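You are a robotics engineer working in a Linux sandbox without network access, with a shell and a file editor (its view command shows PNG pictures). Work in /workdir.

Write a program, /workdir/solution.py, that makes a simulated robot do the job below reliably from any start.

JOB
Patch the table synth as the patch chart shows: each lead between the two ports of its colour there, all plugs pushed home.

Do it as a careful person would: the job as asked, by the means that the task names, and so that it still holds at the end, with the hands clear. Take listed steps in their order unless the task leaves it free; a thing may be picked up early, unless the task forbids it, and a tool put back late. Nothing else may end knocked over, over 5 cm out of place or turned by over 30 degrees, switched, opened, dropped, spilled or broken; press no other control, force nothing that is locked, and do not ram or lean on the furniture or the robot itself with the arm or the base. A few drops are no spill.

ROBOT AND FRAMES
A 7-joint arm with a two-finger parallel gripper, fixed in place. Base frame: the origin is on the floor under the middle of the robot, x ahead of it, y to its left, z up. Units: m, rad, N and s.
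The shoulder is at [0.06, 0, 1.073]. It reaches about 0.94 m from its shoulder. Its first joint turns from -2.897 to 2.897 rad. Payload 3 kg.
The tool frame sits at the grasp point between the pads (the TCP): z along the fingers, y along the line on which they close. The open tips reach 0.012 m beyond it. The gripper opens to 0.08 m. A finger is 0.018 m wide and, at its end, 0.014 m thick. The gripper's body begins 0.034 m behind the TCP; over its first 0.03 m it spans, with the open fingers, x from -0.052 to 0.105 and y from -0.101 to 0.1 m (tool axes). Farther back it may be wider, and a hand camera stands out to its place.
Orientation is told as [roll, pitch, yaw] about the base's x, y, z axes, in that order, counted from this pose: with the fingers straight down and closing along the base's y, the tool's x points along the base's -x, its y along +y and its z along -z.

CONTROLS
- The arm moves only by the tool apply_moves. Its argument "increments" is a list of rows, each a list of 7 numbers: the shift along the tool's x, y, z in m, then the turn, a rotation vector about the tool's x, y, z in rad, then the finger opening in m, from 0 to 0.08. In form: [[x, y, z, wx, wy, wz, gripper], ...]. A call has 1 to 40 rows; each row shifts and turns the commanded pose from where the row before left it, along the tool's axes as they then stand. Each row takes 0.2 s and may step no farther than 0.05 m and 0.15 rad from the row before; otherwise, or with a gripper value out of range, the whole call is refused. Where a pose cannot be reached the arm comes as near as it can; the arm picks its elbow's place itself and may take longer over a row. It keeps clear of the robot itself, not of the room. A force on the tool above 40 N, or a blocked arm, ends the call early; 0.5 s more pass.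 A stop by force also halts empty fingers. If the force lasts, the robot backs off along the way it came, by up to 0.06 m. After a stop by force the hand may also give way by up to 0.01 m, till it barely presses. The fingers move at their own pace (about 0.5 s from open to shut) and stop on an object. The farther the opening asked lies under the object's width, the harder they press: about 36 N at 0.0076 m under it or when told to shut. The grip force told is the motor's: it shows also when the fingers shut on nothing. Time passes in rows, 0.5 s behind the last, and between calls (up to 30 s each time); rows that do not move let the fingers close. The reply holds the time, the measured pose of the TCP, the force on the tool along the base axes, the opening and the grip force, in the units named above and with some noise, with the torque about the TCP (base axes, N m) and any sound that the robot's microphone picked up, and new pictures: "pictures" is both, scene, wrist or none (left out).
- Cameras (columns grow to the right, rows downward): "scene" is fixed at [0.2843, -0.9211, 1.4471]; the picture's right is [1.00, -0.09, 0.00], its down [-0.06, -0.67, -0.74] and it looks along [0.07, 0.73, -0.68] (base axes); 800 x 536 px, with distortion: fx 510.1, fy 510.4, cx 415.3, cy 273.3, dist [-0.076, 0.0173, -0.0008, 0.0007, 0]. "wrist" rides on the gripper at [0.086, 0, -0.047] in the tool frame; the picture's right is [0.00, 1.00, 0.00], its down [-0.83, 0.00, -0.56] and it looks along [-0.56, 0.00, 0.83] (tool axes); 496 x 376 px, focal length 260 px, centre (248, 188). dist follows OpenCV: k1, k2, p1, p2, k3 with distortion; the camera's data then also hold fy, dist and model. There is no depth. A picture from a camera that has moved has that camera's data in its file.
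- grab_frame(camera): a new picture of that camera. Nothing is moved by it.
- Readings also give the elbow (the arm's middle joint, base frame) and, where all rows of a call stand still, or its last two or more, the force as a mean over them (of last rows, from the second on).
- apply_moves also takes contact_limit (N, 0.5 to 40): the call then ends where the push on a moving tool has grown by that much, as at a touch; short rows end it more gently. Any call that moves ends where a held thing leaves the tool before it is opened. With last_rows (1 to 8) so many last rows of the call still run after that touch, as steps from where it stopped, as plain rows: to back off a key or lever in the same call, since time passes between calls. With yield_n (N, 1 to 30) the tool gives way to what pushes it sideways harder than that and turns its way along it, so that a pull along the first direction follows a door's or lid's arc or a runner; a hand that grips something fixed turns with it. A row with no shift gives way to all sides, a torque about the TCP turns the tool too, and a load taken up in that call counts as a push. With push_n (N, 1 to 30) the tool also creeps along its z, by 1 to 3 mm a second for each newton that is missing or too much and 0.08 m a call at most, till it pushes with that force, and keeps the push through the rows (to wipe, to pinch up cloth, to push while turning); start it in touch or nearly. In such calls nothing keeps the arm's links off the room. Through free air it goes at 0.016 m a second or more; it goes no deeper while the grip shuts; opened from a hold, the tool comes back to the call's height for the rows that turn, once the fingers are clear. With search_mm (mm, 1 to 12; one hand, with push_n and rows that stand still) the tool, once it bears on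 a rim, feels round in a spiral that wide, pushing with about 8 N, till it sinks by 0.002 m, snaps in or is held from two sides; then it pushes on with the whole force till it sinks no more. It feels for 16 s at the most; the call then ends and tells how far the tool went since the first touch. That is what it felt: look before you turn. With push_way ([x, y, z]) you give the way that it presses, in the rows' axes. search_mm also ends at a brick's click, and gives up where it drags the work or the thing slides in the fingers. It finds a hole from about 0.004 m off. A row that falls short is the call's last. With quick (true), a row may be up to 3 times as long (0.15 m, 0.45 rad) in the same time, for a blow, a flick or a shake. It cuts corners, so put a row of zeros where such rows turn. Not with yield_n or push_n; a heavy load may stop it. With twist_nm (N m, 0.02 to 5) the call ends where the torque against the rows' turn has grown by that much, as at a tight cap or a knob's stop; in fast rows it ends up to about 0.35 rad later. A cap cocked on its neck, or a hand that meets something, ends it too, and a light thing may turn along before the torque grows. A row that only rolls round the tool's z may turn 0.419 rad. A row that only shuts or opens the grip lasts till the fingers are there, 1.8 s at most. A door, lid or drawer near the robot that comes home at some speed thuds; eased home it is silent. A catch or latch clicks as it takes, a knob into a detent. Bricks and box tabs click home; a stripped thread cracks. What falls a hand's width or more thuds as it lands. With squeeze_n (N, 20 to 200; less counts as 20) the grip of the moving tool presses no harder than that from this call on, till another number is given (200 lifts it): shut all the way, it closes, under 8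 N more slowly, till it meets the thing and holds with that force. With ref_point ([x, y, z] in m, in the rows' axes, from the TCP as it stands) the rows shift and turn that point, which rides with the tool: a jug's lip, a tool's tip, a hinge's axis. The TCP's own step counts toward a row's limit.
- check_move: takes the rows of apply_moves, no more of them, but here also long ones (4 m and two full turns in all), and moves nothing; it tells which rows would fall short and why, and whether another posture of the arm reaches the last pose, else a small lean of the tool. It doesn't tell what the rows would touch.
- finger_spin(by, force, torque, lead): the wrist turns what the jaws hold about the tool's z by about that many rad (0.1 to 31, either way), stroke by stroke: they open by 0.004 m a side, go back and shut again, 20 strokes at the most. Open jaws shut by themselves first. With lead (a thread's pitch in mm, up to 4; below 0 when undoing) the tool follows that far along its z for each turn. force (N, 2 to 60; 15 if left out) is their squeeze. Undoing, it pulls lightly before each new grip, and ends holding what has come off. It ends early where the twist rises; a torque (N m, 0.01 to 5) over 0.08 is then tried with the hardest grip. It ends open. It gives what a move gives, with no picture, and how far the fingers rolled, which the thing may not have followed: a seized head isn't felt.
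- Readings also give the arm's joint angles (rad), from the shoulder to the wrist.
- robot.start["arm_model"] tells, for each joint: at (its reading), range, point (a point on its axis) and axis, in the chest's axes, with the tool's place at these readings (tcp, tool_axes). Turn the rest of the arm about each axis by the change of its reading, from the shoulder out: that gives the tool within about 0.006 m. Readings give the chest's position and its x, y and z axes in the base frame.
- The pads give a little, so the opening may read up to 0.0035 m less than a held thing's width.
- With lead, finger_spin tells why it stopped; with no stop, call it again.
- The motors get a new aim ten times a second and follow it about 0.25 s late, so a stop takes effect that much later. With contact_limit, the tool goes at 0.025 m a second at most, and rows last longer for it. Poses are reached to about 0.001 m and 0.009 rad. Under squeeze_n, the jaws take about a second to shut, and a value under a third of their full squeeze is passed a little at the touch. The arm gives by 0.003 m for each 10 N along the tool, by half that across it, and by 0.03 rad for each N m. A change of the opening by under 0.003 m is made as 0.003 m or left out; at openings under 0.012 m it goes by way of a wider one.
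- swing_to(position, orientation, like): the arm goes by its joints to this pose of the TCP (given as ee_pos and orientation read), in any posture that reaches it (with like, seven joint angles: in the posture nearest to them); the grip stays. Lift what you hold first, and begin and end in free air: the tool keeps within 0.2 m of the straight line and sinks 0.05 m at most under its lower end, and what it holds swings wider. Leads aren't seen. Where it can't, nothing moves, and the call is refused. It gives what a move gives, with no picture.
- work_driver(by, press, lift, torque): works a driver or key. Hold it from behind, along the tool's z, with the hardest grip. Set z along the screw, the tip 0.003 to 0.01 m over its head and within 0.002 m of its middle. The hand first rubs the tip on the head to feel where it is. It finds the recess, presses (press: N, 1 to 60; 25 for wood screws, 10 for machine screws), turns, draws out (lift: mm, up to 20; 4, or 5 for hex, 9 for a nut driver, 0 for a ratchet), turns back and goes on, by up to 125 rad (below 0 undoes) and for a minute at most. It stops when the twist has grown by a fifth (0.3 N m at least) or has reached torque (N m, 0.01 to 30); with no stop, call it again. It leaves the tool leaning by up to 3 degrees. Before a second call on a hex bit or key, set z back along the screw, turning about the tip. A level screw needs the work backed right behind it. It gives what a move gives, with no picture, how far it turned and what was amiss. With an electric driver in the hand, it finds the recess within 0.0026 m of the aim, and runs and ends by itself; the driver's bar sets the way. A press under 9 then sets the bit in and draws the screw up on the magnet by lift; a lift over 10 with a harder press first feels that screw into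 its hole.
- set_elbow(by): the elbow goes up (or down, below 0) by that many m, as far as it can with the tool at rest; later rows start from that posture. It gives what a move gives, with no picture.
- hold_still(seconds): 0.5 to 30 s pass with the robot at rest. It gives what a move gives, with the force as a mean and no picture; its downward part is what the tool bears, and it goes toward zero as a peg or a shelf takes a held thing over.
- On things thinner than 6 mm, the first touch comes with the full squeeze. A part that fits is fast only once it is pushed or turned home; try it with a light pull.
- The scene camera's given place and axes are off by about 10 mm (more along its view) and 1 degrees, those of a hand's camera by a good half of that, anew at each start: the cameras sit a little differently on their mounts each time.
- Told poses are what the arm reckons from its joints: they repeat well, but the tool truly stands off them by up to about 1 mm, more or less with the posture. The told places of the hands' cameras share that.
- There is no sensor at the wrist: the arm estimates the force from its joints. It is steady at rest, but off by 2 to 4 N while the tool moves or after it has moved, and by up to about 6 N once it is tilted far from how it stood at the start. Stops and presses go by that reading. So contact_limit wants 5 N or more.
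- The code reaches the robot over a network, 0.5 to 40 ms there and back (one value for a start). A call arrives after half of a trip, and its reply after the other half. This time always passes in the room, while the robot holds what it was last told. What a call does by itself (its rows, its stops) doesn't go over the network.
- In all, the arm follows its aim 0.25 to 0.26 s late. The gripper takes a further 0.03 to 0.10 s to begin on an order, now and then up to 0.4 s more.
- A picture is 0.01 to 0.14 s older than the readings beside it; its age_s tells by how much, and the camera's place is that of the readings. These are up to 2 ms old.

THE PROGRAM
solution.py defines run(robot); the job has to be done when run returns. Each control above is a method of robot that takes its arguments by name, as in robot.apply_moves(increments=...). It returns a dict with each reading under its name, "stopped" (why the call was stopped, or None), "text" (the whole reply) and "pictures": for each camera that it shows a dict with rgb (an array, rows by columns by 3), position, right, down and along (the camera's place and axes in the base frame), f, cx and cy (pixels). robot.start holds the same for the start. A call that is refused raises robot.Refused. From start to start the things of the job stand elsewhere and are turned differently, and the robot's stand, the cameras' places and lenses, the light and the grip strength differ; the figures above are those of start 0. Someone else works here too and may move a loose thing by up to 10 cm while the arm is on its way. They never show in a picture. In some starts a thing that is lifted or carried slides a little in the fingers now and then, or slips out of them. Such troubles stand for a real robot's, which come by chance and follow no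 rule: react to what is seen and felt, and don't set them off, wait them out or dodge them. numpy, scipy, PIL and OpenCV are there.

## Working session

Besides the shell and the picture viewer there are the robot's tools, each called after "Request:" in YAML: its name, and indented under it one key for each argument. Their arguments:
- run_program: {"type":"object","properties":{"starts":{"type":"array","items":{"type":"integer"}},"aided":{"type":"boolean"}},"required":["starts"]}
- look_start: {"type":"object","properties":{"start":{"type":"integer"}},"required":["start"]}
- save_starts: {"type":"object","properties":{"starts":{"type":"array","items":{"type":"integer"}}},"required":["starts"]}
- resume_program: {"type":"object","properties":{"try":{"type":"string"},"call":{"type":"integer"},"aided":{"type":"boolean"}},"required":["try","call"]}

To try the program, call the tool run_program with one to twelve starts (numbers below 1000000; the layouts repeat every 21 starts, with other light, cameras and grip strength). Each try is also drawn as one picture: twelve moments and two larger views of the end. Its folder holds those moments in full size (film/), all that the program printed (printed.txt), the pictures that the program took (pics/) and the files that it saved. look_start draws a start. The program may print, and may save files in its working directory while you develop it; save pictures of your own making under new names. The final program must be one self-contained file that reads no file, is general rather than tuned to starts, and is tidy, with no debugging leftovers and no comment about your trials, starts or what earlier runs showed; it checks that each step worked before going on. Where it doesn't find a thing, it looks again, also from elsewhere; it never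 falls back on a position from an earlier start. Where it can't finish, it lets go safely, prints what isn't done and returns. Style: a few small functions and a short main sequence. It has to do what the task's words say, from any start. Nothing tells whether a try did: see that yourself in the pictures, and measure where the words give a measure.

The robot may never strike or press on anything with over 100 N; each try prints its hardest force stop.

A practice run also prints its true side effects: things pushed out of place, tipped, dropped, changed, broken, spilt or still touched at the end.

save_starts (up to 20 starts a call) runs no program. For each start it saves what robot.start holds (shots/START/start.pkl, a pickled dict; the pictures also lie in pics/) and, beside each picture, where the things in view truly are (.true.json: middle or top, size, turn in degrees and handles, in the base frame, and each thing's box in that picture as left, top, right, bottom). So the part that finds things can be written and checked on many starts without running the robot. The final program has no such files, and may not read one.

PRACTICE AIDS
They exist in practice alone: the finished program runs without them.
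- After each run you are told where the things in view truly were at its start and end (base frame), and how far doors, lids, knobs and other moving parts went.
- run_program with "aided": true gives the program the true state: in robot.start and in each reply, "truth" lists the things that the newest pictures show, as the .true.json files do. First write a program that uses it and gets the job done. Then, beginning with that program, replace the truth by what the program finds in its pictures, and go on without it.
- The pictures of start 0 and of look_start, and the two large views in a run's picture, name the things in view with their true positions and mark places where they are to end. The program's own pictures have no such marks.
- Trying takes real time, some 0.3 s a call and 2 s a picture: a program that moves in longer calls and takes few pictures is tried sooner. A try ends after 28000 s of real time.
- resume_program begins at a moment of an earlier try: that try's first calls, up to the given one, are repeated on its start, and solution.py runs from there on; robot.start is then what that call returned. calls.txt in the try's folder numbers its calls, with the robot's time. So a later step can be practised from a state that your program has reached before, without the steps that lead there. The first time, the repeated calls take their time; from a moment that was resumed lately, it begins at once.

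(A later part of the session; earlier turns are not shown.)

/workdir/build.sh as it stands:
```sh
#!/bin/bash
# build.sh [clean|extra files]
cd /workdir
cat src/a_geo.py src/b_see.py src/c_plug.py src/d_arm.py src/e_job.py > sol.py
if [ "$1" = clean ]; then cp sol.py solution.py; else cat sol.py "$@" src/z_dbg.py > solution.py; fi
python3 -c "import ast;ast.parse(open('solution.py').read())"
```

```bash
cd /workdir && cp -r src src_v12 2>/dev/null; ./build.sh clean; awk 'length>120' solution.py; wc -l solution.py; cp solution.py dev/solution_v12_clean.py; cat solution.py | head -400
```

```text
1355 solution.py
"""Patches the table synth as its chart shows.

Each plug is picked off the table, turned upright in the fingers against the synth's end wall and pushed
into its port till it snaps. A pose is [x, y, z, roll, pitch, yaw]; the panel's x points away from the
robot, its y to the left.
"""
from contextlib import suppress
from itertools import product

import cv2
import numpy as np
from scipy.optimize import least_squares, linear_sum_assignment
from scipy.spatial.transform import Rotation

UP = np.array([0.0, 0.0, 1.0])
RANDOM = np.random.default_rng(0)

PORTS = list(product(range(6), range(3)))                     # column from the left, row from the back
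GRID = np.array([[1 - row, 2.5 - column, 0] for column, row in PORTS])
PORT_PITCH, SYNTH_HEIGHT, END_WALL = 0.048, 0.045, 0.160
CHART_PITCH, CHART_RISE, CHART_LEAN = 0.045, 0.1545, np.radians(60)
CORD_LENGTH, BARREL_RADIUS, FOOT_RADIUS, PIN_RADIUS = 0.36, 0.007, 0.006, 0.00315
HUES = {"red": (-3, 22), "orange": (-54, 16), "yellow": (-86, 13),
        "green": (-140, 32), "blue": (127, 28), "purple": (60, 28)}      # middle and half width, degrees
BACK, TO_TIP = 0.004, 0.051                                   # from the grasp to the barrel's middle and the pin's tip
CREEP = 0.0059                                                # how far a plug creeps in the fingers as it is turned
LAID_OUT, TETHER = 0.245, 0.265                               # from a lead's port to its loose plug: laid, at most
SHOULDER, WRIST_MIDDLE = np.array([0.06, 0, 1.073]), 0.78     # the wrist turns 2.86 rad either way from its middle
OPEN, EASED, SHUT = 0.08, 0.023, 0.0                          # finger openings
HOME, FAR_OUT = 0.0015, 0.016                                 # under a barrel: the most if home, and half way in
PLUG_GRIP = 0.0108, 0.0152                                    # what the opening reads on a barrel: least, most


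class Trouble(Exception):
    """A step did not work out."""


class Awkward(Trouble):
    """A plug cannot be taken where it lies."""


class Snared(Exception):
    """A cord holds the hand, so that any further move would drag the synth."""


# ---------------------------------------------------------------- geometry

class Frame:
    def __init__(self, origin, axes):
        self.origin, self.axes = np.asarray(origin, float), axes
        self.yaw = np.arctan2(axes[1, 0], axes[0, 0])

    def out(self, local):
        return self.origin + np.asarray(local) @ self.axes.T

    def into(self, world):
        return (np.asarray(world) - self.origin) @ self.axes


def turn(vector):
    return Rotation.from_rotvec(vector).as_matrix()


def level(origin, yaw=0.0):
    return Frame(origin, turn(yaw * UP))


def tool(pose):
    return Frame(pose[:3], Rotation.from_euler("xyz", pose[3:]).as_matrix() * [-1, 1, -1])


def placing(local, point, yaw, pitch=0.0, roll=0.0):
    """The pose that brings a point of the tool frame to a point of the room, in the wrist's range of yaw."""
    middle = bearing(point - SHOULDER) + WRIST_MIDDLE
    angles = [roll, pitch, middle + wrap(yaw - middle)]
    return np.r_[point - tool(np.r_[0, 0, 0, angles]).out(local), angles]


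def looking(point, distance, yaw, pitch):
    """The pose from which the hand camera shows a point clear of the fingers."""
    seen = np.array([0.086, 0, -0.047]) + distance * np.array([-0.5, 0, 0.866])
    return within_reach(placing(seen, point, easy_yaw(yaw, point), pitch))


def easy_yaw(yaw, point):
    """The nearest yaw that keeps the wrist well off its stops at this point."""
    middle = bearing(point - SHOULDER) + WRIST_MIDDLE
    return middle + np.clip(wrap(yaw - middle), -2.2, 2.2)


def stretch(pose):
    """How far the wrist is from the shoulder; the arm manages 0.21 to 0.72 m."""
    x, y, z = tool(pose).into(SHOULDER)
    return np.hypot(np.hypot(x, y) - 0.088, z + 0.207)


def within_reach(pose):
    """The pose, shifted toward or away from the robot till it is easy to reach."""
    away = np.r_[heading(bearing(pose[:3] - SHOULDER)), 0, 0, 0]
    shifted = (pose + shift * away for shift in sorted(np.arange(-20, 13) * 0.01, key=abs))
    return next((pose for pose in shifted if 0.245 < stretch(pose) < 0.69), pose)


def hanging(point, yaw, pitch=0.0):
    """A pose that dangles a lead from a point; the fingers lean outward where that is far."""
    lean = 0.6 * ramp(stretch(np.r_[point, 0, 0, yaw]), 0.62, 0.76)
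    aside = bearing(point - SHOULDER) - yaw
    pitch = min(pitch - lean * np.cos(aside), 0.7)
    return within_reach(placing(np.zeros(3), point, easy_yaw(yaw, point), pitch, lean * np.sin(aside)))


def raised(pose, by):
    return pose + np.r_[by * UP, 0, 0, 0]


def heading(azimuth, rise=0.0):
    return np.stack([np.cos(azimuth) * np.cos(rise), np.sin(azimuth) * np.cos(rise), np.sin(rise) + 0 * azimuth], -1)


def bearing(vector):
    return np.arctan2(vector[1], vector[0])


def wrap(angle):
    return (angle + np.pi) % (2 * np.pi) - np.pi


def length(vectors):
    return np.linalg.norm(vectors, axis=-1)


def ramp(x, low, high):
    return np.clip((x - low) / (high - low), 0, 1)


def both(*values):
    return np.r_[values, -np.array(values)]


def lattice(frame, half, step):
    u, v = (np.arange(-round(h / step), round(h / step) + 1) * step for h in half)
    return frame.out(np.stack([*np.meshgrid(u, v, indexing="ij"), np.zeros((len(u), len(v)))], -1))


def climb(score, start, spread, rounds=12, tries=60):
    """Maximises score, which rates many rows of parameters at once, by shrinking random steps."""
    best = np.array(start, float)
    for k in range(rounds):
        near = best + RANDOM.normal(size=(tries, len(best))) * spread * 0.8 ** k * (np.arange(tries) > 0)[:, None]
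        best = near[np.argsort(-score(near))[:5]].mean(0)
    return float(score(best[None])[0]), best


# ---------------------------------------------------------------- pictures

class View:
    """A hand camera's picture; mount is the camera's shift and turn from where it is said to sit."""

    def __init__(self, picture, mount):
        self.picture, self.rgb = picture, np.asarray(picture["rgb"])
        axes = np.array([picture["right"], picture["down"], picture["along"]], float).T
        self.camera = Frame(picture["position"] + axes @ mount[:3], axes @ turn(mount[3:]))

    def pixel(self, points):
        seen = self.camera.into(points)
        flat = seen[..., :2] / np.maximum(seen[..., 2:], 1e-3)
        return flat * self.picture["f"] + [self.picture["cx"] - 0.5, self.picture["cy"] - 0.5]

    def sample(self, image, points, outside=0):
        pixels = self.pixel(points).astype(np.float32)
        return cv2.remap(image, pixels[..., 0], pixels[..., 1], cv2.INTER_LINEAR, borderValue=(outside,) * 3)


def smooth(image, sigma):
    return cv2.GaussianBlur(image, (0, 0), sigma)


def peaks(score, least, apart):
    top = (score >= cv2.dilate(score, np.ones((apart, apart), np.uint8))) & (score > least)
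    return tuple(np.argwhere(top)[np.argsort(-score[top])].T)


def log_grey(rgb):
    return np.log(rgb.astype(np.float32).mean(-1) + 8)


def tint(rgb, white):
    """Hue in degrees, saturation and brightness, on log scales counted from white."""
    c = np.log(np.asarray(rgb, np.float32) + 10) - np.log(np.float32(white) + 10)
    u, v = c[..., 0] - c[..., 1], c[..., 2] - c[..., 1]
    return np.degrees(np.arctan2(v, u)), np.hypot(u, v), c.max(-1)


def hue_gap(hue, colour):
    return abs((hue - HUES[colour][0] + 180) % 360 - 180)


def likeness(rgb, white, colour):
    """How well each pixel fits a lead's colour, from 0 to 1."""
    hue, saturation, brightness = tint(smooth(rgb, 0.6), white)
    if colour == "white":
        return ramp(saturation, 0.42, 0.16) * ramp(brightness, -0.75, -0.35)
    like = ramp(hue_gap(hue, colour) / HUES[colour][1], 1.4, 0.8) * ramp(brightness, -1.7, -1.2)
    if colour == "orange":                                    # wood has the same hue, but glows less
        wood = np.float32((hue_gap(hue, colour) < 18) & (saturation > 0.35) & (brightness > -0.8))
        glow = saturation + brightness
        usual = cv2.blur(glow * wood, (91, 91)) / (cv2.blur(wood, (91, 91)) + 0.01)
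        return like * ramp(glow - np.clip(usual, 0.2, 0.6), 0.08, 0.36) * ramp(saturation, 0.4, 0.6)
    if colour == "yellow":                                    # pale yellow is a highlight only beside full yellow
        full = like * ramp(saturation, 0.6, 0.95)
        pale = like ** 2 * ramp(saturation, 0.15, 0.3) * ramp(brightness, -0.3, -0.1)
        return np.maximum(full, pale * cv2.dilate(full, np.ones((9, 9), np.uint8)))
    return like * ramp(saturation, 0.3, 0.65)


# ---------------------------------------------------------------- the panel and the chart in pictures

def darkness(top, step):
    """How much darker than its surroundings each place of a picture from above is, from 0 to 1."""
    grey = smooth(log_grey(top), 0.5)
    paper = cv2.morphologyEx(grey, cv2.MORPH_CLOSE, np.ones((2 * int(0.0125 / step) + 1,) * 2, np.uint8))
    return ramp(paper - grey, 0, 0.3)


def ring_score(top, step):
    """How much each place of a picture from above looks like the middle of a port's dark ring."""
    dark, n = darkness(top, step), int(0.014 / step) + 1
    i, j = np.mgrid[-n:n + 1, -n:n + 1] * step
    sectors = []
    for angle in np.arange(8) * np.pi / 4:
        wedge = np.maximum(np.cos(np.arctan2(j, i) - angle) - 0.8, 0)
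        inner, outer = wedge * (abs(np.hypot(i, j) - 0.0065) < 0.002), wedge * (abs(np.hypot(i, j) - 0.0118) < 0.0017)
        sectors.append(cv2.filter2D(dark, -1, np.float32(inner / inner.sum() - outer / outer.sum())))
    return np.sort(sectors, 0)[1:5].mean(0)


def has_header(view, panel):
    """Whether the black band with paper on both sides runs behind the ports."""
    lines = [Frame(panel.out([x, 0, 0]), panel.axes) for x in (0.062, 0.086, 0.1)]
    before, band, behind = (view.sample(view.rgb, lattice(line, (0.004, 0.13), 0.002)) for line in lines)
    paper = np.percentile(before.min(-1), 70)
    return np.percentile(band.max(-1), 25) < 0.8 * paper and np.percentile(behind.min(-1), 80) > 0.75 * paper


def find_port_grid(view, height):
    """The frame, scaled to fit, in which most of the ports show at about this height; else None."""
    eye, axis = view.camera.origin, view.camera.axes[:, 2]
    points = lattice(level(eye + axis * (height - eye[2]) / axis[2]), (0.45, 0.45), 0.0015)
    top = view.sample(view.rgb, points)
    pale = cv2.blur(cv2.cvtColor(top, cv2.COLOR_RGB2HSV)[..., 1], (15, 15)) <= 100
    rings = points[peaks(ring_score(top, 0.0015) * pale, 0.15, 15)][:60]
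    most, best = 0.75 * len(PORTS), None
    for a, b, row in product(rings, rings, (-1, 0, 1)):
        scale = length(a - b) / (5 * PORT_PITCH)
        if abs(scale - 1) < 0.125:
            axes = turn((bearing(a - b) - np.pi / 2) * UP) * scale
            grid = Frame((a + b) / 2 + axes[:, 0] * row * PORT_PITCH, axes)
            miss = length(grid.out(GRID * PORT_PITCH)[:, None] - rings).min(1)
            votes = np.maximum(1 - (miss / 0.007) ** 2, 0).sum()
            if votes > most and has_header(view, grid):
                most, best = votes, grid
    return best


def ring_pixels(view, panel, reach):
    """The pixels of the middles of those rings that show within reach of their places, by port number."""
    rays, radii = heading(np.arange(32) * np.pi / 16), np.arange(0.0058, 0.0126, 0.0002)
    grey, found = log_grey(view.rgb), {}
    for number, place in enumerate(panel.out(GRID * PORT_PITCH)):
        points = lattice(level(place), (reach + 0.02,) * 2, 0.001)
        score = ring_score(view.sample(view.rgb, points), 0.001)[20:-20, 20:-20]
        middle = points[20:-20, 20:-20].reshape(-1, 3)[score.argmax()]
        profile = view.sample(grey, middle + rays[:, None] * radii[:, None], np.nan)
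        rise = np.maximum(np.nan_to_num(profile[:, 4:] - profile[:, :-4]), 0) ** 2
        rise *= (rise > 0.3 * rise.max(1, keepdims=True)) * (np.ptp(profile, axis=1, keepdims=True) < 0.7)
        clear = rise.max(1) > 0.001
        if score.max() < 0.15 or clear.sum() < 20:
            continue
        rim = rise[clear] @ radii[2:-2] / rise[clear].sum(1)
        terms, weights = np.c_[rays[clear, :2], np.ones(len(rim))], np.ones(len(rim))
        for _ in range(8):
            circle = np.linalg.lstsq(terms * weights[:, None], rim * weights, rcond=None)[0]
            weights = 1 / (1 + ((terms @ circle - rim) / 0.0005) ** 2)
        if weights.sum() > 16 and abs(circle[2] - 0.009) < 0.0015:
            found[number] = view.pixel(middle + [*circle[:2], 0])
    return found


def fit_panel(shots, panel, mount, slack):
    """The panel's frame and the camera's mount that explain the rings in the shots.

    slack tells how far the panel's x, y, z and yaw and the mount's six numbers may be off.
    """
    start = np.r_[panel.origin, panel.yaw, mount]

    def misses(change):
        x = start + change * slack
        ports = level(x[:3], x[3]).out(GRID * PORT_PITCH)
        rows = [View(picture, x[4:]).pixel(ports[list(rings)]) - list(rings.values())
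                for picture, rings in shots if rings]
        return np.concatenate([*rows, change], axis=None)

    change = np.zeros(10)
    for pixels in (5, 0.5):
        change = least_squares(misses, change, loss="soft_l1", f_scale=pixels).x
    x = start + change * slack
    return level(x[:3], x[3]), x[4:]


def panel_print(view, panel, margin=0.0):
    top = view.sample(view.rgb, lattice(panel, (0.1 + margin, 0.146 + margin), 0.002))
    dark = darkness(top, 0.002)
    return smooth(dark, 1) - smooth(dark, 4)


def find_print(view, panel, face):
    """What share of the panel's printed face shows where that fits best near this frame, and the frame there."""
    fits = []
    for yaw in panel.yaw + np.arange(-50, 51) * 0.01:
        frame = level(panel.origin, yaw)
        match = cv2.matchTemplate(panel_print(view, frame, 0.12), face, cv2.TM_CCORR) / (face ** 2).sum()
        fits.append((match.max(), level(lattice(frame, (0.12, 0.12), 0.002).reshape(-1, 3)[match.argmax()], yaw)))
    return max(fits, key=lambda fit: fit[0])


def paper_white(view, panel):
    rgb = view.sample(view.rgb, lattice(panel, (0.06, 0.14), 0.004)).reshape(-1, 3)
    rgb = rgb[rgb.min(1) > 0]
    return np.median(rgb[rgb.sum(1) >= np.median(rgb.sum(1))], 0)


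def find_chart(view, panel):
    """How well the chart fits, and its frame: from the middle of its foot, x up its face, y to its left."""
    darkest = smooth(view.rgb.min(-1).astype(np.float32), 1)
    paper = cv2.blur(cv2.dilate(darkest, np.ones((25, 25), np.uint8)), (15, 15))
    ink = np.clip(1.1 - darkest / np.maximum(paper, 60), 0.2, 0.7)
    discs, across = GRID * CHART_PITCH + [CHART_RISE, 0, 0], np.linspace(-0.13, 0.13, 27)
    inked = [list(product(0.235 + both(0.004), across, [0])),
             (discs[:, None] + 0.004 * heading(np.arange(4) * np.pi / 2)).reshape(-1, 3)]
    blank = [list(product(0.235 + both(0.011), across, [0])),
             (discs[:, None] + 0.012 * heading(np.arange(2, 7) * np.pi / 4)).reshape(-1, 3),
             list(product(np.linspace(0.1, 0.24, 15), both(0.14, 0.15, 0.17), [0]))]
    lean, table = turn([0, -CHART_LEAN, 0]), panel.origin[2] - SYNTH_HEIGHT
    marks = np.vstack(inked + blank) @ lean.T
    weights = np.concatenate([np.full(len(part), sign / len(part))
                              for sign, parts in ((1, inked), (-1, blank)) for part in parts])

    def score(x, image=ink):
        points = marks @ turn(-x[:, 2:] * UP) + np.c_[x[:, :2], np.full(len(x), table)][:, None]
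        return view.sample(image, points, 0.7) @ weights + 0.2

    tries = np.array([[*panel.out([x, y, 0])[:2], panel.yaw + yaw] for x, y, yaw in
                      product(np.arange(0.12, 0.42, 0.008), np.arange(-0.24, 0.24, 0.012), np.arange(-0.6, 0.6, 0.05))])
    rough = np.concatenate([score(part, smooth(ink, 2)) for part in np.array_split(tries, 8)])
    fits = [climb(score, x, [0.005, 0.008, 0.03]) for x in tries[np.argsort(-rough)[:20]]]
    fit, x = max(fits, key=lambda found: found[0])
    return fit, Frame([*x[:2], table], turn(x[2] * UP) @ lean)


def read_patch(view, chart):
    """The two ports that the chart marks in each colour, and how well the least clear mark fits, from 0 to 1."""
    radii, fits = np.array([0.002, 0.003, 0.006, 0.007, 0.008, 0.0125]), []
    for disc in GRID * CHART_PITCH + [CHART_RISE, 0, 0]:
        circles = view.sample(view.rgb, chart.out(disc + radii[:, None, None] * heading(np.arange(16) * np.pi / 8)))
        inside, paper = np.median(circles[:2], (0, 1)), np.percentile(circles[-1], 75, axis=0)
        hue, saturation, _ = tint(inside, paper)
        outlined = 1 - np.median(circles[2:-1].mean(-1).min(0)) / (inside.mean() + 1)
        coloured = ramp(saturation, 0.2, 0.45)
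        white = (1 - coloured) * ramp(outlined, 0, 0.15)
        fits.append([coloured * (1 - hue_gap(hue, colour) / 90) for colour in HUES] + [white])
    fits = np.repeat(np.transpose(fits), 2, 0)
    marks, discs = linear_sum_assignment(fits, maximize=True)
    patch = {colour: sorted(PORTS[disc] for disc in pair)
             for colour, pair in zip([*HUES, "white"], discs.reshape(-1, 2))}
    return patch, fits[marks, discs].min()


# ---------------------------------------------------------------- plugs in pictures

def strip(along, across, weight):
    s, t = np.meshgrid(np.arange(*along, 0.002), across)
    return np.c_[s.ravel(), t.ravel(), np.full(s.size, weight / s.size)]


# Where a plug's colour should and should not show: rows of (toward the pin, across, weight).
OUTLINE = np.vstack([strip((-0.015, 0.016), both(0.0015, 0.004, 0.0056), 0.65),
                     strip((-0.015, 0.016), both(0.0084, 0.0100), -0.45),
                     strip((0.0155, 0.016), both(0.001, 0.003, 0.005), 0.12),
                     strip((-0.0155, -0.015), both(0.003, 0.005), 0.08),
                     strip((0.0185, 0.023), both(0.001, 0.003, 0.005), -0.3),
                     strip((-0.023, -0.0185), both(0.0062, 0.0075), -0.15),
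                     strip((-0.030, -0.019), both(0.0007), 0.15)])
CORD = np.vstack([strip((-0.011, 0.012), both(0.0007), 1), strip((-0.011, 0.012), both(0.004, 0.006), -1)])
BESIDE_CORD = strip((-0.03, 0.031), both(0.004, 0.006, 0.008, 0.01, 0.012), 1)


def outline_score(sights, plugs, outline=OUTLINE):
    """How well plugs, rows of (barrel's x, y, z, pin's azimuth, rise), fit pairs of a view and its likeness."""
    middles, ways = plugs[:, :3], heading(plugs[:, 3], plugs[:, 4])
    along, across, weights = outline.T
```

```bash
cd /workdir && sed -n 400,850p solution.py
```

```text
    along, across, weights = outline.T
    bulge = np.sqrt(np.maximum(BARREL_RADIUS ** 2 - across ** 2, 0)) * np.clip(along / 0.015, -1, 1)
    scores = []
    for view, like in sights:
        rays = middles - view.camera.origin
        sides = np.cross(ways, rays)
        slant = np.minimum(abs((ways * rays).sum(1)) / length(sides), 2)
        points = (middles[:, None] + (along + slant[:, None] * bulge)[..., None] * ways[:, None]
                  + across[:, None] * (sides / length(sides)[:, None])[:, None])
        scores.append(view.sample(like, points) @ weights)
    return np.mean(scores, 0)


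def fit_plug(sights, guess, table):
    """The score and the plug that fit best near the guess; lying flat on the table wins in doubt."""
    def flat(x):
        return np.c_[x[:, :2], np.full(len(x), table + BARREL_RADIUS), x[:, 2], np.zeros(len(x))]

    fits = []
    for start in (guess, guess * [1, 1, 1, 1, -1] + [0, 0, 0, np.pi, 0]):
        score, plug = climb(lambda x: outline_score(sights, x), start, [0.002, 0.002, 0.002, 0.1, 0.1])
        fits.append((score - 0.08 - 0.1 * ramp(plug[2] - table, 0.017, 0.047), plug))
        score, plug = climb(lambda x: outline_score(sights, flat(x)), plug[[0, 1, 3]], [0.002, 0.002, 0.1], 10, 40)
        fits.append((score, flat(plug[None])[0]))
    return max(fits, key=lambda fit: fit[0])


def find_plugs(sights, table):
    """The plugs that two views show, as (score, plug), the best first."""
    (view, like), (other_view, other_like) = sights
    eye = view.camera.origin
    points = lattice(level([*eye[:2], table + BARREL_RADIUS]), (0.45, 0.45), 0.002)
    top = view.sample(like, points)
    fits = []
    for spot in points[peaks(smooth(top, 2.2) - 0.6 * smooth(top, 9), 0.2, 5)][:14]:
        ray = spot + np.arange(-0.04, 0.09, 0.002)[:, None] * (eye - spot) / (eye - spot)[2]
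        match = other_view.sample(smooth(other_like, 2.5) - 0.6 * smooth(other_like, 10), ray[None])[0]
        best = 0.2
        for middle, rises in ((spot, [0]), (ray[match.argmax()], [-1, -0.5, 0, 0.5, 1])):
            choices = product(rises, np.arange(16) * np.pi / 8, both(0.003, 0.01), (-0.004, 0, 0.004))
            rise, azimuth, along, across = np.array(list(choices)).T
            middles = middle + heading(azimuth, rise) * along[:, None] + heading(azimuth + np.pi / 2) * across[:, None]
            tries = np.c_[middles, azimuth, rise]
            scores = outline_score(sights, tries)
            if scores.max() > best:
                best = scores.max()
                fits.append(fit_plug(sights, tries[scores.argmax()], table))
    found = []
    for score, plug in sorted(fits, key=lambda fit: -fit[0]):
        gaps = [Frame(other[:3], turn(other[3] * UP) @ turn([0, -other[4], 0])).into(plug[:3]) for _, other in found]
        if score > 0.4 and all(abs(gap[0]) > 0.05 or length(gap[1:]) > 0.01 for gap in gaps):
            found.append((score, plug))
    return found


def barrel_shows(sights, point):
    """Whether something as thick as a barrel shows near this point in every view."""
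    near = lattice(level(point), (0.006, 0.006), 0.002)
    return np.min([view.sample(smooth(like, 2.5), near) for view, like in sights], 0).max() > 0.5


def foot_height(view, white, colour, hole):
    """How high over its port a plug's barrel begins, if the view is slanted enough; a cord in front adds to it."""
    heights, ray = np.arange(-0.005, 0.03, 0.00025), view.camera.origin - hole
    front = hole + FOOT_RADIUS * heading(bearing(ray) + np.linspace(-0.5, 0.5, 5)) + heights[:, None, None] * UP
    shades = view.sample(view.rgb, front).mean(1)
    hue, saturation, brightness = tint(shades, white)
    if colour == "white":
        strength, barrel = (shades / white).mean(1), (saturation < 0.3) & (brightness > -0.55)
    else:
        strength, barrel = np.ptp(shades / white, axis=1), saturation > 0.45
        barrel &= hue_gap(hue, colour) < 1.1 * HUES[colour][1]
    lowest = min(heights[barrel & (heights >= 0)], default=1)
    edge = np.maximum(np.gradient(strength), 0) ** 2 * (abs(heights - lowest + 0.0005) < 0.003)
    return edge @ heights / edge.sum() if edge.any() and length(ray[:2]) > 0.5 * ray[2] else np.inf


def find_cord(sights, middle, table):
    """Short stretches of a cord that three views show round a place, as rows like a plug's."""
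    floor = lattice(level([*middle[:2], table]), (0.18, 0.18), 0.003).reshape(-1, 3)
    points = floor + np.arange(0.002, 0.14, 0.003)[:, None, None] * UP
    shown = np.min([view.sample(smooth(like, 1) - smooth(like, 6), points) for view, like in sights], 0)
    points = left = points[shown > 0.15][np.argsort(-shown[shown > 0.15])]
    fits = []
    while len(left) and len(fits) < 80:
        near, left = points[length(points - left[0]) < 0.012], left[length(left - left[0]) > 0.012]
        way = np.linalg.svd(near - near.mean(0), full_matrices=False)[2][0]
        guess = [*near.mean(0), bearing(way), np.arctan2(way[2], length(way[:2]))]
        fits.append(climb(lambda x: outline_score(sights, x, CORD), guess, [0.0015] * 3 + [0.25] * 2, 8, 30))
    return [piece for score, piece in fits if min(outline_score([sight], piece[None], CORD) for sight in sights) > 0.4]


def find_pin(shots, x, z):
    """How clearly the held pin shows near this z on the plane at this x of the tool frame, and its end's y and z.

    The pin has two long edges and an end, and it stays the same while the ground behind it changes.
    """
    step = 0.00025
    ys, zs = np.arange(-27, 28) * step, np.arange(0.012, 0.11, step)
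    plane = np.stack([np.full((len(zs), len(ys)), x), *np.meshgrid(ys, zs)], -1)
    images = np.log([view.sample(view.rgb, hand.out(plane)).astype(np.float32) + 10 for view, hand in shots])
    across = ramp(length(images[:, :, 8:] - images[:, :, :-8]), 0.03, 0.3)
    along = ramp(length(np.roll(images, 6, 1) - np.roll(images, -6, 1)), 0.03, 0.3).mean(0)
    same = ramp(np.ptp(images, axis=0).mean(-1), 0.3, 0.08)
    along, same = (cv2.blur(image, (15, 1))[:, 16:-17] for image in (along, same))
    totals = np.cumsum(np.median(np.minimum(across[:, :, 25:], across[:, :, :-25]), 0) + 0.5 * same - 0.65, 0)
    score = (totals - np.minimum.accumulate(totals)) / 96 + 0.14 * along - ((zs[:, None] - z) / 0.035) ** 2
    row, column = np.unravel_index(score.argmax(), score.shape)
    return score.max(), ys[column] + 16.5 * step, zs[row]


# ---------------------------------------------------------------- the arm

class Arm:
    def __init__(self, robot):
        self.robot, self.opening, self.mount, self.snapped = robot, OPEN, np.zeros(6), False
        self.slant = np.zeros(6)
        self.note(robot.start)

    def note(self, reading):
        self.reading = reading
        self.snapped |= "snap" in str(reading.get("heard"))
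        joints, (roll, pitch, yaw) = reading["joint angles"], reading["orientation"]
        wound = joints[0] + joints[2] - joints[4] * np.cos(joints[5]) - joints[6]       # roughly the yaw, unwrapped
        self.pose = np.r_[reading["ee_pos"], roll, pitch, wound + wrap(yaw - wound)] - self.slant
        return reading

    def set_slant(self, pitch):
        """Pitches the hand by this much more than its poses say, till it lets go of a plug that it holds aslant."""
        self.slant[4] = pitch
        self.note(self.reading)

    def rows(self, poses, step, swing=0.13):
        rows, last = [], self.pose
        for pose in poses:
            count = int(max(length((pose - last)[:3]) / step, abs(pose - last)[3:].sum() / swing)) + 1
            frames = [tool(self.slant + last + (pose - last) * k / count) for k in range(count + 1)]
            rows += [[*a.into(b.origin), *Rotation.from_matrix(a.axes.T @ b.axes).as_rotvec()]
                     for a, b in zip(frames, frames[1:])]
            last = pose
        return rows

    def send(self, rows, **options):
        """Runs rows of six numbers; tells whether nothing stopped them."""
        for first in range(0, len(rows), 40):
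            increments = [[*map(float, row), self.opening] for row in rows[first:first + 40]]
            if self.note(self.robot.apply_moves(increments=increments, **options))["stopped"] or self.fell_short():
                break
        return not self.reading["stopped"]

    def go(self, *poses, step=0.04, **options):
        return self.send(self.rows(poses, step) + [[0] * 6], **options)

    def arrived(self, pose, slack):
        return length((pose - self.pose)[:3]) < slack and abs(pose - self.pose)[3:].max() < 20 * slack

    def settle(self, pose):
        for _ in range(3):
            if not self.arrived(pose, 0.0006):
                self.go(pose)
        if not self.arrived(pose, 0.004):
            raise Trouble("the arm falls short of a pose")

    def fell_short(self):
        return "out of reach" in self.reading["text"]

    def swing(self, point):
        """Brings the tool to this point by the joints, with the elbow on top."""
        joints, facing = self.reading["joint angles"], bearing(point - SHOULDER)
        plain = [facing, 0, 0, joints[3], 0, joints[5], facing - self.pose[5]]
        with suppress(self.robot.Refused):
            self.note(self.robot.swing_to(position=point.tolist(), orientation=self.reading["orientation"],
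                                          like=[*map(float, plain)]))

    def carry(self, *poses, **options):
        """Goes through poses in free air, swinging out of a posture in which it cannot go on."""
        done = self.go(*poses, **options)
        if self.fell_short():
            self.swing(within_reach(raised(self.pose, max(0.95 - self.pose[2], 0.02)))[:3])
            nearest = length((poses - self.pose) * [1, 1, 1, 0.1, 0.1, 0.1]).argmin()
            done = self.go(*poses[nearest:], **options)
        return done

    def unwind(self):
        """Undoes a twist of the upper arm against the shoulder, high up where the two turn about one axis."""
        if abs(self.reading["joint angles"][2]) > 0.55:
            facing = bearing(self.pose[:3] - SHOULDER)
            pose = np.r_[SHOULDER + 0.56 * heading(facing) + 0.08 * UP, 0, 0, facing + WRIST_MIDDLE]
            self.carry(within_reach(np.r_[self.pose[:2], pose[2:]]), pose)
            self.swing(SHOULDER + 0.42 * heading(facing) + 0.13 * UP)

    def rise(self, by, step=0.02, **options):
        return self.go(raised(self.pose, by), step=step, **options)

    def feel(self, pose, force=6, step=0.005):
        """Goes slowly to the pose; tells whether it got there without a touch."""
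        return self.go(pose, step=step, contact_limit=force)

    def softness(self):
        """How freely the arm gives upward, from 0 to 1; it is stiff where the shoulder is turned away from the tool."""
        return np.cos(self.reading["joint angles"][0] - bearing(self.pose[:3] - SHOULDER)) ** 2

    def press(self, force, *poses):
        """Presses down (or pulls up) on a slow way to the poses, or else yielding sideways; tells whether it sank."""
        force = min(force, max(self.reading["force"][2], 0) + 11 + 20 * self.softness())      # a stiff arm overshoots
        before, way = self.pose[2], -np.sign(force) * UP @ tool(self.slant + self.pose).axes
        options = dict(push_n=float(abs(force)), push_way=way.tolist(), **({} if poses else {"yield_n": 3}))
        self.send(self.rows(poses, 0.001) or [[0] * 6] * 5, **options)
        return before - self.pose[2] > 0.001

    def ease(self):
        """Takes back half of a push; taking back all of it could end in a pull."""
        self.rise((0.00003 + 0.00011 * self.softness()) * self.reading["force"][2])

    def lift_off(self, gap):
        """Rises just clear of what the fingers may bear on, so that they do not scrape as they shut."""
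        clear = self.pose[2] + gap
        for _ in range(8):
            if self.pose[2] < clear:
                self.rise(0.0008)

    def reaches(self, *poses):
        rows = [[*map(float, row), self.opening] for row in self.rows(poses, 0.3, 0.8)]
        return "would fall short" not in self.robot.check_move(increments=rows)

    def grip(self, opening, **options):
        self.opening = opening
        self.slant *= opening == SHUT
        self.send([[0] * 6] * 5, **options)

    def holds_plug(self):
        return self.opening == SHUT and PLUG_GRIP[0] < self.reading["gripper_width"] < PLUG_GRIP[1]

    def look(self):
        return View(self.robot.grab_frame(camera="wrist")["pictures"]["wrist"], self.mount)


def shell(low, high, spacing):
    """Points on the faces of a box."""
    points = np.array(list(product(*(np.linspace(a, b, int((b - a) / spacing) + 2) for a, b in zip(low, high)))))
    return points[((points == low) | (points == high)).any(1)]


HAND = np.vstack([shell([-0.032, -0.103, -0.13], [0.032, 0.103, -0.034], 0.01),      # body
                  shell([-0.052, -0.03, -0.085], [-0.032, 0.03, -0.042], 0.01),      # connector
                  shell([0.032, -0.018, -0.09], [0.11, 0.018, -0.043], 0.01),        # camera
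                  shell([0.11, -0.018, -0.09], [0.124, 0.018, -0.055], 0.01),
                  shell([-0.055, -0.055, -0.3], [0.055, 0.055, -0.13], 0.03)])       # wrist
FINGER = shell([-0.009, 0, -0.034], [0.009, 0.014, 0.012], 0.007)
FINGER[:, 1] *= 1 + 0.85 * ramp(FINGER[:, 2], 0.006, -0.034)


def fingers(opening):
    one = FINGER + [0, opening / 2, 0]
    return np.vstack([one, one * [1, -1, 1]])


def standing(pose, opening, height):
    """The pose, raised or lowered till the fingers' lowest point is at this height."""
    return raised(pose, height - tool(pose).out(fingers(opening))[:, 2].min())


def plug_grasps(plugs):
    """Ways to take plugs, as (cost, pose, opening, plug, (held point and pin's way in the tool frame))."""
    pitches, rolls, skews = (0.35, 0.17, 0, -0.17), (0, -0.1, 0.1), (0, *both(0.25, 0.5))
    for plug, flip, pitch, roll, skew in product(plugs, (0, 1), pitches, rolls, skews):
        way, opening = heading(plug[3], plug[4]), EASED + 0.018 * abs(skew)
        point = plug[:3] - BACK * way
        pose = placing(np.zeros(3), point, plug[3] + np.pi * (1 - flip) + skew, pitch, roll)
        pose = standing(pose, opening, point[2] - BARREL_RADIUS + 0.0015)
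        held_way = (way @ tool(pose).axes) * [1, 0, 1]
        dip = np.arctan2(held_way[2], abs(held_way[0]))
        if dip > -0.03 and all(other is plug or length(other[:3] - plug[:3]) > 0.022 for other in plugs):
            cost = flip + abs(dip - 0.35) + 4 * abs(roll) + 2.5 * abs(skew)
            yield cost, pose, opening, plug, (tool(pose).into(point) * [1, 0, 1], held_way / length(held_way))


def cord_grasps(pieces, floors, ends, sights):
    """Ways to pinch a single strand of a cord near one of its ends, as (cost, pose, opening, length that will hang)."""
    pitches, rolls = (0, 0.3, -0.3), (0, *both(0.06, 0.3))
    for (piece, floor), flip, pitch, roll in product(zip(pieces, floors), (0, 1), pitches, rolls):
        gap = min(length(end - piece[:3]) for end in ends)
        pose = placing(np.zeros(3), piece[:3], piece[3] + np.pi * flip, pitch, roll)
        if piece[2] - floor > (0.02 if abs(roll) > 0.1 else -0.005):
            cost = 15 * abs(gap - 0.055) + abs(piece[4]) + abs(pitch) + abs(roll)
            if len(ends) > 1:
                cost += 20 * outline_score(sights, piece[None], BESIDE_CORD)[0]
                cost += 4 * ramp(piece[2] - min(floors), 0.02, 0.05)
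            yield cost, standing(pose, 0.014, max(piece[2] - 0.008, floor + 0.0015)), 0.014, gap + 0.055


# ---------------------------------------------------------------- the job

class Job:
    def __init__(self, robot):
        self.arm = Arm(robot)
        self.panel = self.chart = None
        self.face = self.white = None     # the panel's print and the colour of its paper
        self.patch = {}           # colour: its two ports
        self.seated = set()       # ports that hold their plug
        self.proud = {}           # port in which a plug seems to stand part way: how far out
        self.loose = {}           # colour: its loose plugs as last seen
        self.lanes = None         # where on the table plugs lay at first, in the panel's frame
        self.missed = []          # poses in which a grasp failed

    @property
    def table(self):
        return self.panel.origin[2] - SYNTH_HEIGHT

    def hole(self, port):
        return self.panel.out(GRID[PORTS.index(port)] * PORT_PITCH)

    # ---- keeping clear

    def distance(self, points):
        """How far points are from the synth, its knobs, the seated plugs and the chart."""
        boxes = [(self.panel, [-0.07, -END_WALL, -0.1], [0.13, END_WALL, 0]),
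                 (self.panel, [0.099, -0.133, 0], [0.123, 0.133, 0.014]),
                 (self.chart, [-0.01, -0.22, -0.15], [0.31, 0.22, 0.004])]
        boxes += [(level(self.hole(port)), [-0.007, -0.007, 0], [0.007, 0.007, 0.047]) for port in self.seated]
        gaps = [np.maximum(low - local, local - high).max(-1)
                for frame, low, high in boxes for local in [frame.into(points)]]
        return np.min(gaps, 0)

    def clearance(self, pose, opening):
        """The room round the hand; the fingers may come a little closer than its other parts."""
        hand, tips = tool(pose).out(HAND), tool(pose).out(fingers(opening))
        return min(self.distance(hand).min(), hand[:, 2].min() - self.table, self.distance(tips).min() + 0.003)

    def route(self, goal):
        """Poses that lead up, across and down to the goal, as low as is safe."""
        start = self.arm.pose
        count = int(max(length((goal - start)[:2]) / 0.1, abs(goal - start)[5] / 0.6)) + 2
        for height in self.table + np.array([0.21, 0.26, 0.31, 0.37]):
            ends = [raised(pose, max(height - pose[2], 0)) for pose in (start, goal)]
            across = [within_reach(pose) for pose in np.linspace(*ends, count)]
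            between = np.linspace(across[:-1], across[1:], 4)[1:-1].reshape(-1, 6)
            if self.chart is None or all(self.clearance(pose, OPEN) > 0.015 for pose in between):
                break
        return across + [goal]

    def travel(self, goal, slack=0.02):
        """Goes to the goal; with a lead in the hand it goes by feel, in case a cord has caught."""
        pace = dict(step=0.025, contact_limit=12) if self.arm.opening == SHUT else dict(step=0.045)
        if not self.arm.carry(*self.route(goal), **pace):
            raise Trouble("the arm was stopped on its way")
        if not self.arm.arrived(goal, slack):
            raise Trouble("the arm falls short of a pose")

    def come_free(self):
        """Rises out of the cords' reach by feel; a loop caught on a pad is slackened and drawn off sideways."""
        arm = self.arm
        for aside in [(0, 0), (0, 0.12), (0, -0.12), (0.12, 0), (-0.12, 0), (0, 0.15), (0, -0.15)]:
            high = level(np.r_[arm.pose[:2], self.table + 0.3], arm.pose[5]).out([*aside, 0])
            if arm.feel(within_reach(np.r_[high, 0, 0, arm.pose[5]]), 10):
                return
            slack = self.panel.out(np.clip(self.panel.into(arm.pose[:3]), [0, -0.09, 0.13], [0, 0.09, 0.13]))
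            arm.feel(np.r_[slack, 0, 0, arm.pose[5]], 14)
        raise Snared

    # ---- looking

    def find_synth(self):
        """Finds the panel, and measures the hand camera's mounting error on its rings."""
        arm = self.arm
        arm.go(within_reach(np.r_[arm.pose[:2], 1.12, 0, 0, arm.pose[5]]))
        for radius, angle in product((0.47, 0.56, 0.4), np.radians([10, 45, -25, 75, -55])):
            arm.go(looking(heading(angle) * radius + 0.775 * UP, 0.45, angle, 0.5))
            view = arm.look()
            grid = find_port_grid(view, 0.775)
            if grid:
                break
        else:
            raise Trouble("the synth is not in sight")
        slack = np.r_[[0.1] * 4, [0.03] * 3, [0.04] * 3]
        shots = [(view.picture, ring_pixels(view, grid, 0.006))]
        panel, mount = fit_panel(shots, level(grid.origin, grid.yaw), arm.mount, slack)
        for yaw, pitch in ((-1.3, 0.2), (0, 0), (1.4, 0.5)):
            arm.go(looking(panel.origin, 0.24, panel.yaw + yaw, pitch))
            view = View(arm.look().picture, mount)
            shots.append((view.picture, ring_pixels(view, panel, 0.02)))
            panel, mount = fit_panel(shots, panel, mount, slack)
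        if min(len(rings) for _, rings in shots) < len(PORTS) / 2:
            raise Trouble("the ports do not show clearly")
        self.panel, arm.mount, self.white = panel, mount, paper_white(view, panel)
        self.face = panel_print(View(shots[2][0], mount), panel)

    def read_chart(self):
        target, yaw = self.panel.out([0.3, 0, 0.09]), self.panel.yaw
        for distance, aside in ((0.4, 0), (0.34, 0), (0.38, 0.12), (0.38, -0.12), (0.3, 0)):
            self.arm.go(looking(target + self.panel.axes[:, 1] * aside, distance, yaw, -0.1))
            view = self.arm.look()
            fit, chart = find_chart(view, self.panel)
            patch, clearness = read_patch(view, chart)
            if fit > 0.4 and clearness > 0.4 and patch == self.patch:
                self.chart = chart
                return
            if fit > 0.3:
                target, yaw, self.patch = chart.out([CHART_RISE, 0, 0]), chart.yaw, patch
        raise Trouble("the chart cannot be read")

    def check_panel(self, view):
        """Tells whether the panel shows where it should; then updates its place from the free ports' rings."""
        rings = ring_pixels(view, self.panel, 0.005)
        free = [number for number, port in enumerate(PORTS) if port not in self.seated]
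        in_view = (abs(view.pixel(self.panel.out(GRID[free] * PORT_PITCH)) - [248, 138]) < [236, 126]).all(1)
        if not rings or len(rings.keys() & free) < in_view.sum() / 2:
            fit, panel = find_print(view, self.panel, self.face)
            if fit < 0.15 or length(panel.origin - self.panel.origin) > 0.005:
                return False
        slack = np.r_[0.01, 0.01, 0, 0.003, np.zeros(6)]
        self.panel, _ = fit_panel([(view.picture, rings)], self.panel, self.arm.mount, slack)
        return True

    def track_synth(self):
        """Finds the panel anew by its print, in case it has been moved."""
        for distance in (0.36, 0.44):
            view, = self.survey(self.panel.origin, self.panel.yaw, distance, [(0, 0.4)])
            fit, panel = find_print(view, self.panel, self.face)
            if fit > 0.35:
                self.panel = panel
                self.check_panel(view)
                return
        raise Trouble("the synth is not in sight")

    def check_ports(self):
        """Looks which ports are empty, showing their dark hole, and in which a plug stands that was not pushed home."""
        views, empty = self.survey(self.panel.origin, self.panel.yaw, 0.3, ((-0.04, 0.45), (0.04, 0.2))), set()
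        for view in views:
            for number, middle in ring_pixels(view, self.panel, 0.003).items():
                _, saturation, brightness = tint(cv2.getRectSubPix(view.rgb, (1, 1), tuple(middle)), self.white)
                if brightness < -1.5 and saturation < 0.45:
                    empty.add(PORTS[number])
        self.seated -= empty
        self.proud = {port: self.proud.get(port, FAR_OUT) for colour in self.patch for port in self.free_ports(colour)
                      if port not in empty and barrel_shows(self.sights(colour, views), self.hole(port) + 0.033 * UP)}

    def check_seats(self):
        """Looks from all round whether each barrel stands on the panel, as a tug on its cord can draw a plug up."""
        gaps = dict.fromkeys(self.seated, np.inf)
        for yaw in self.panel.yaw + np.linspace(-1.4, 2.8, 7):
            view, = self.survey(self.panel.origin + 0.036 * heading(yaw), yaw, 0.34, [(0, -0.15)])
            self.check_panel(view)
            for colour, ports in self.patch.items():
                for port in self.seated.intersection(ports):
                    gaps[port] = min(gaps[port], foot_height(view, self.white, colour, self.hole(port)))
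        self.proud |= {port: min(gap, FAR_OUT) for port, gap in gaps.items() if HOME < gap < np.inf}
        self.seated -= set(self.proud)

    def outward(self, side):
        return self.panel.yaw + side * np.pi / 2
```

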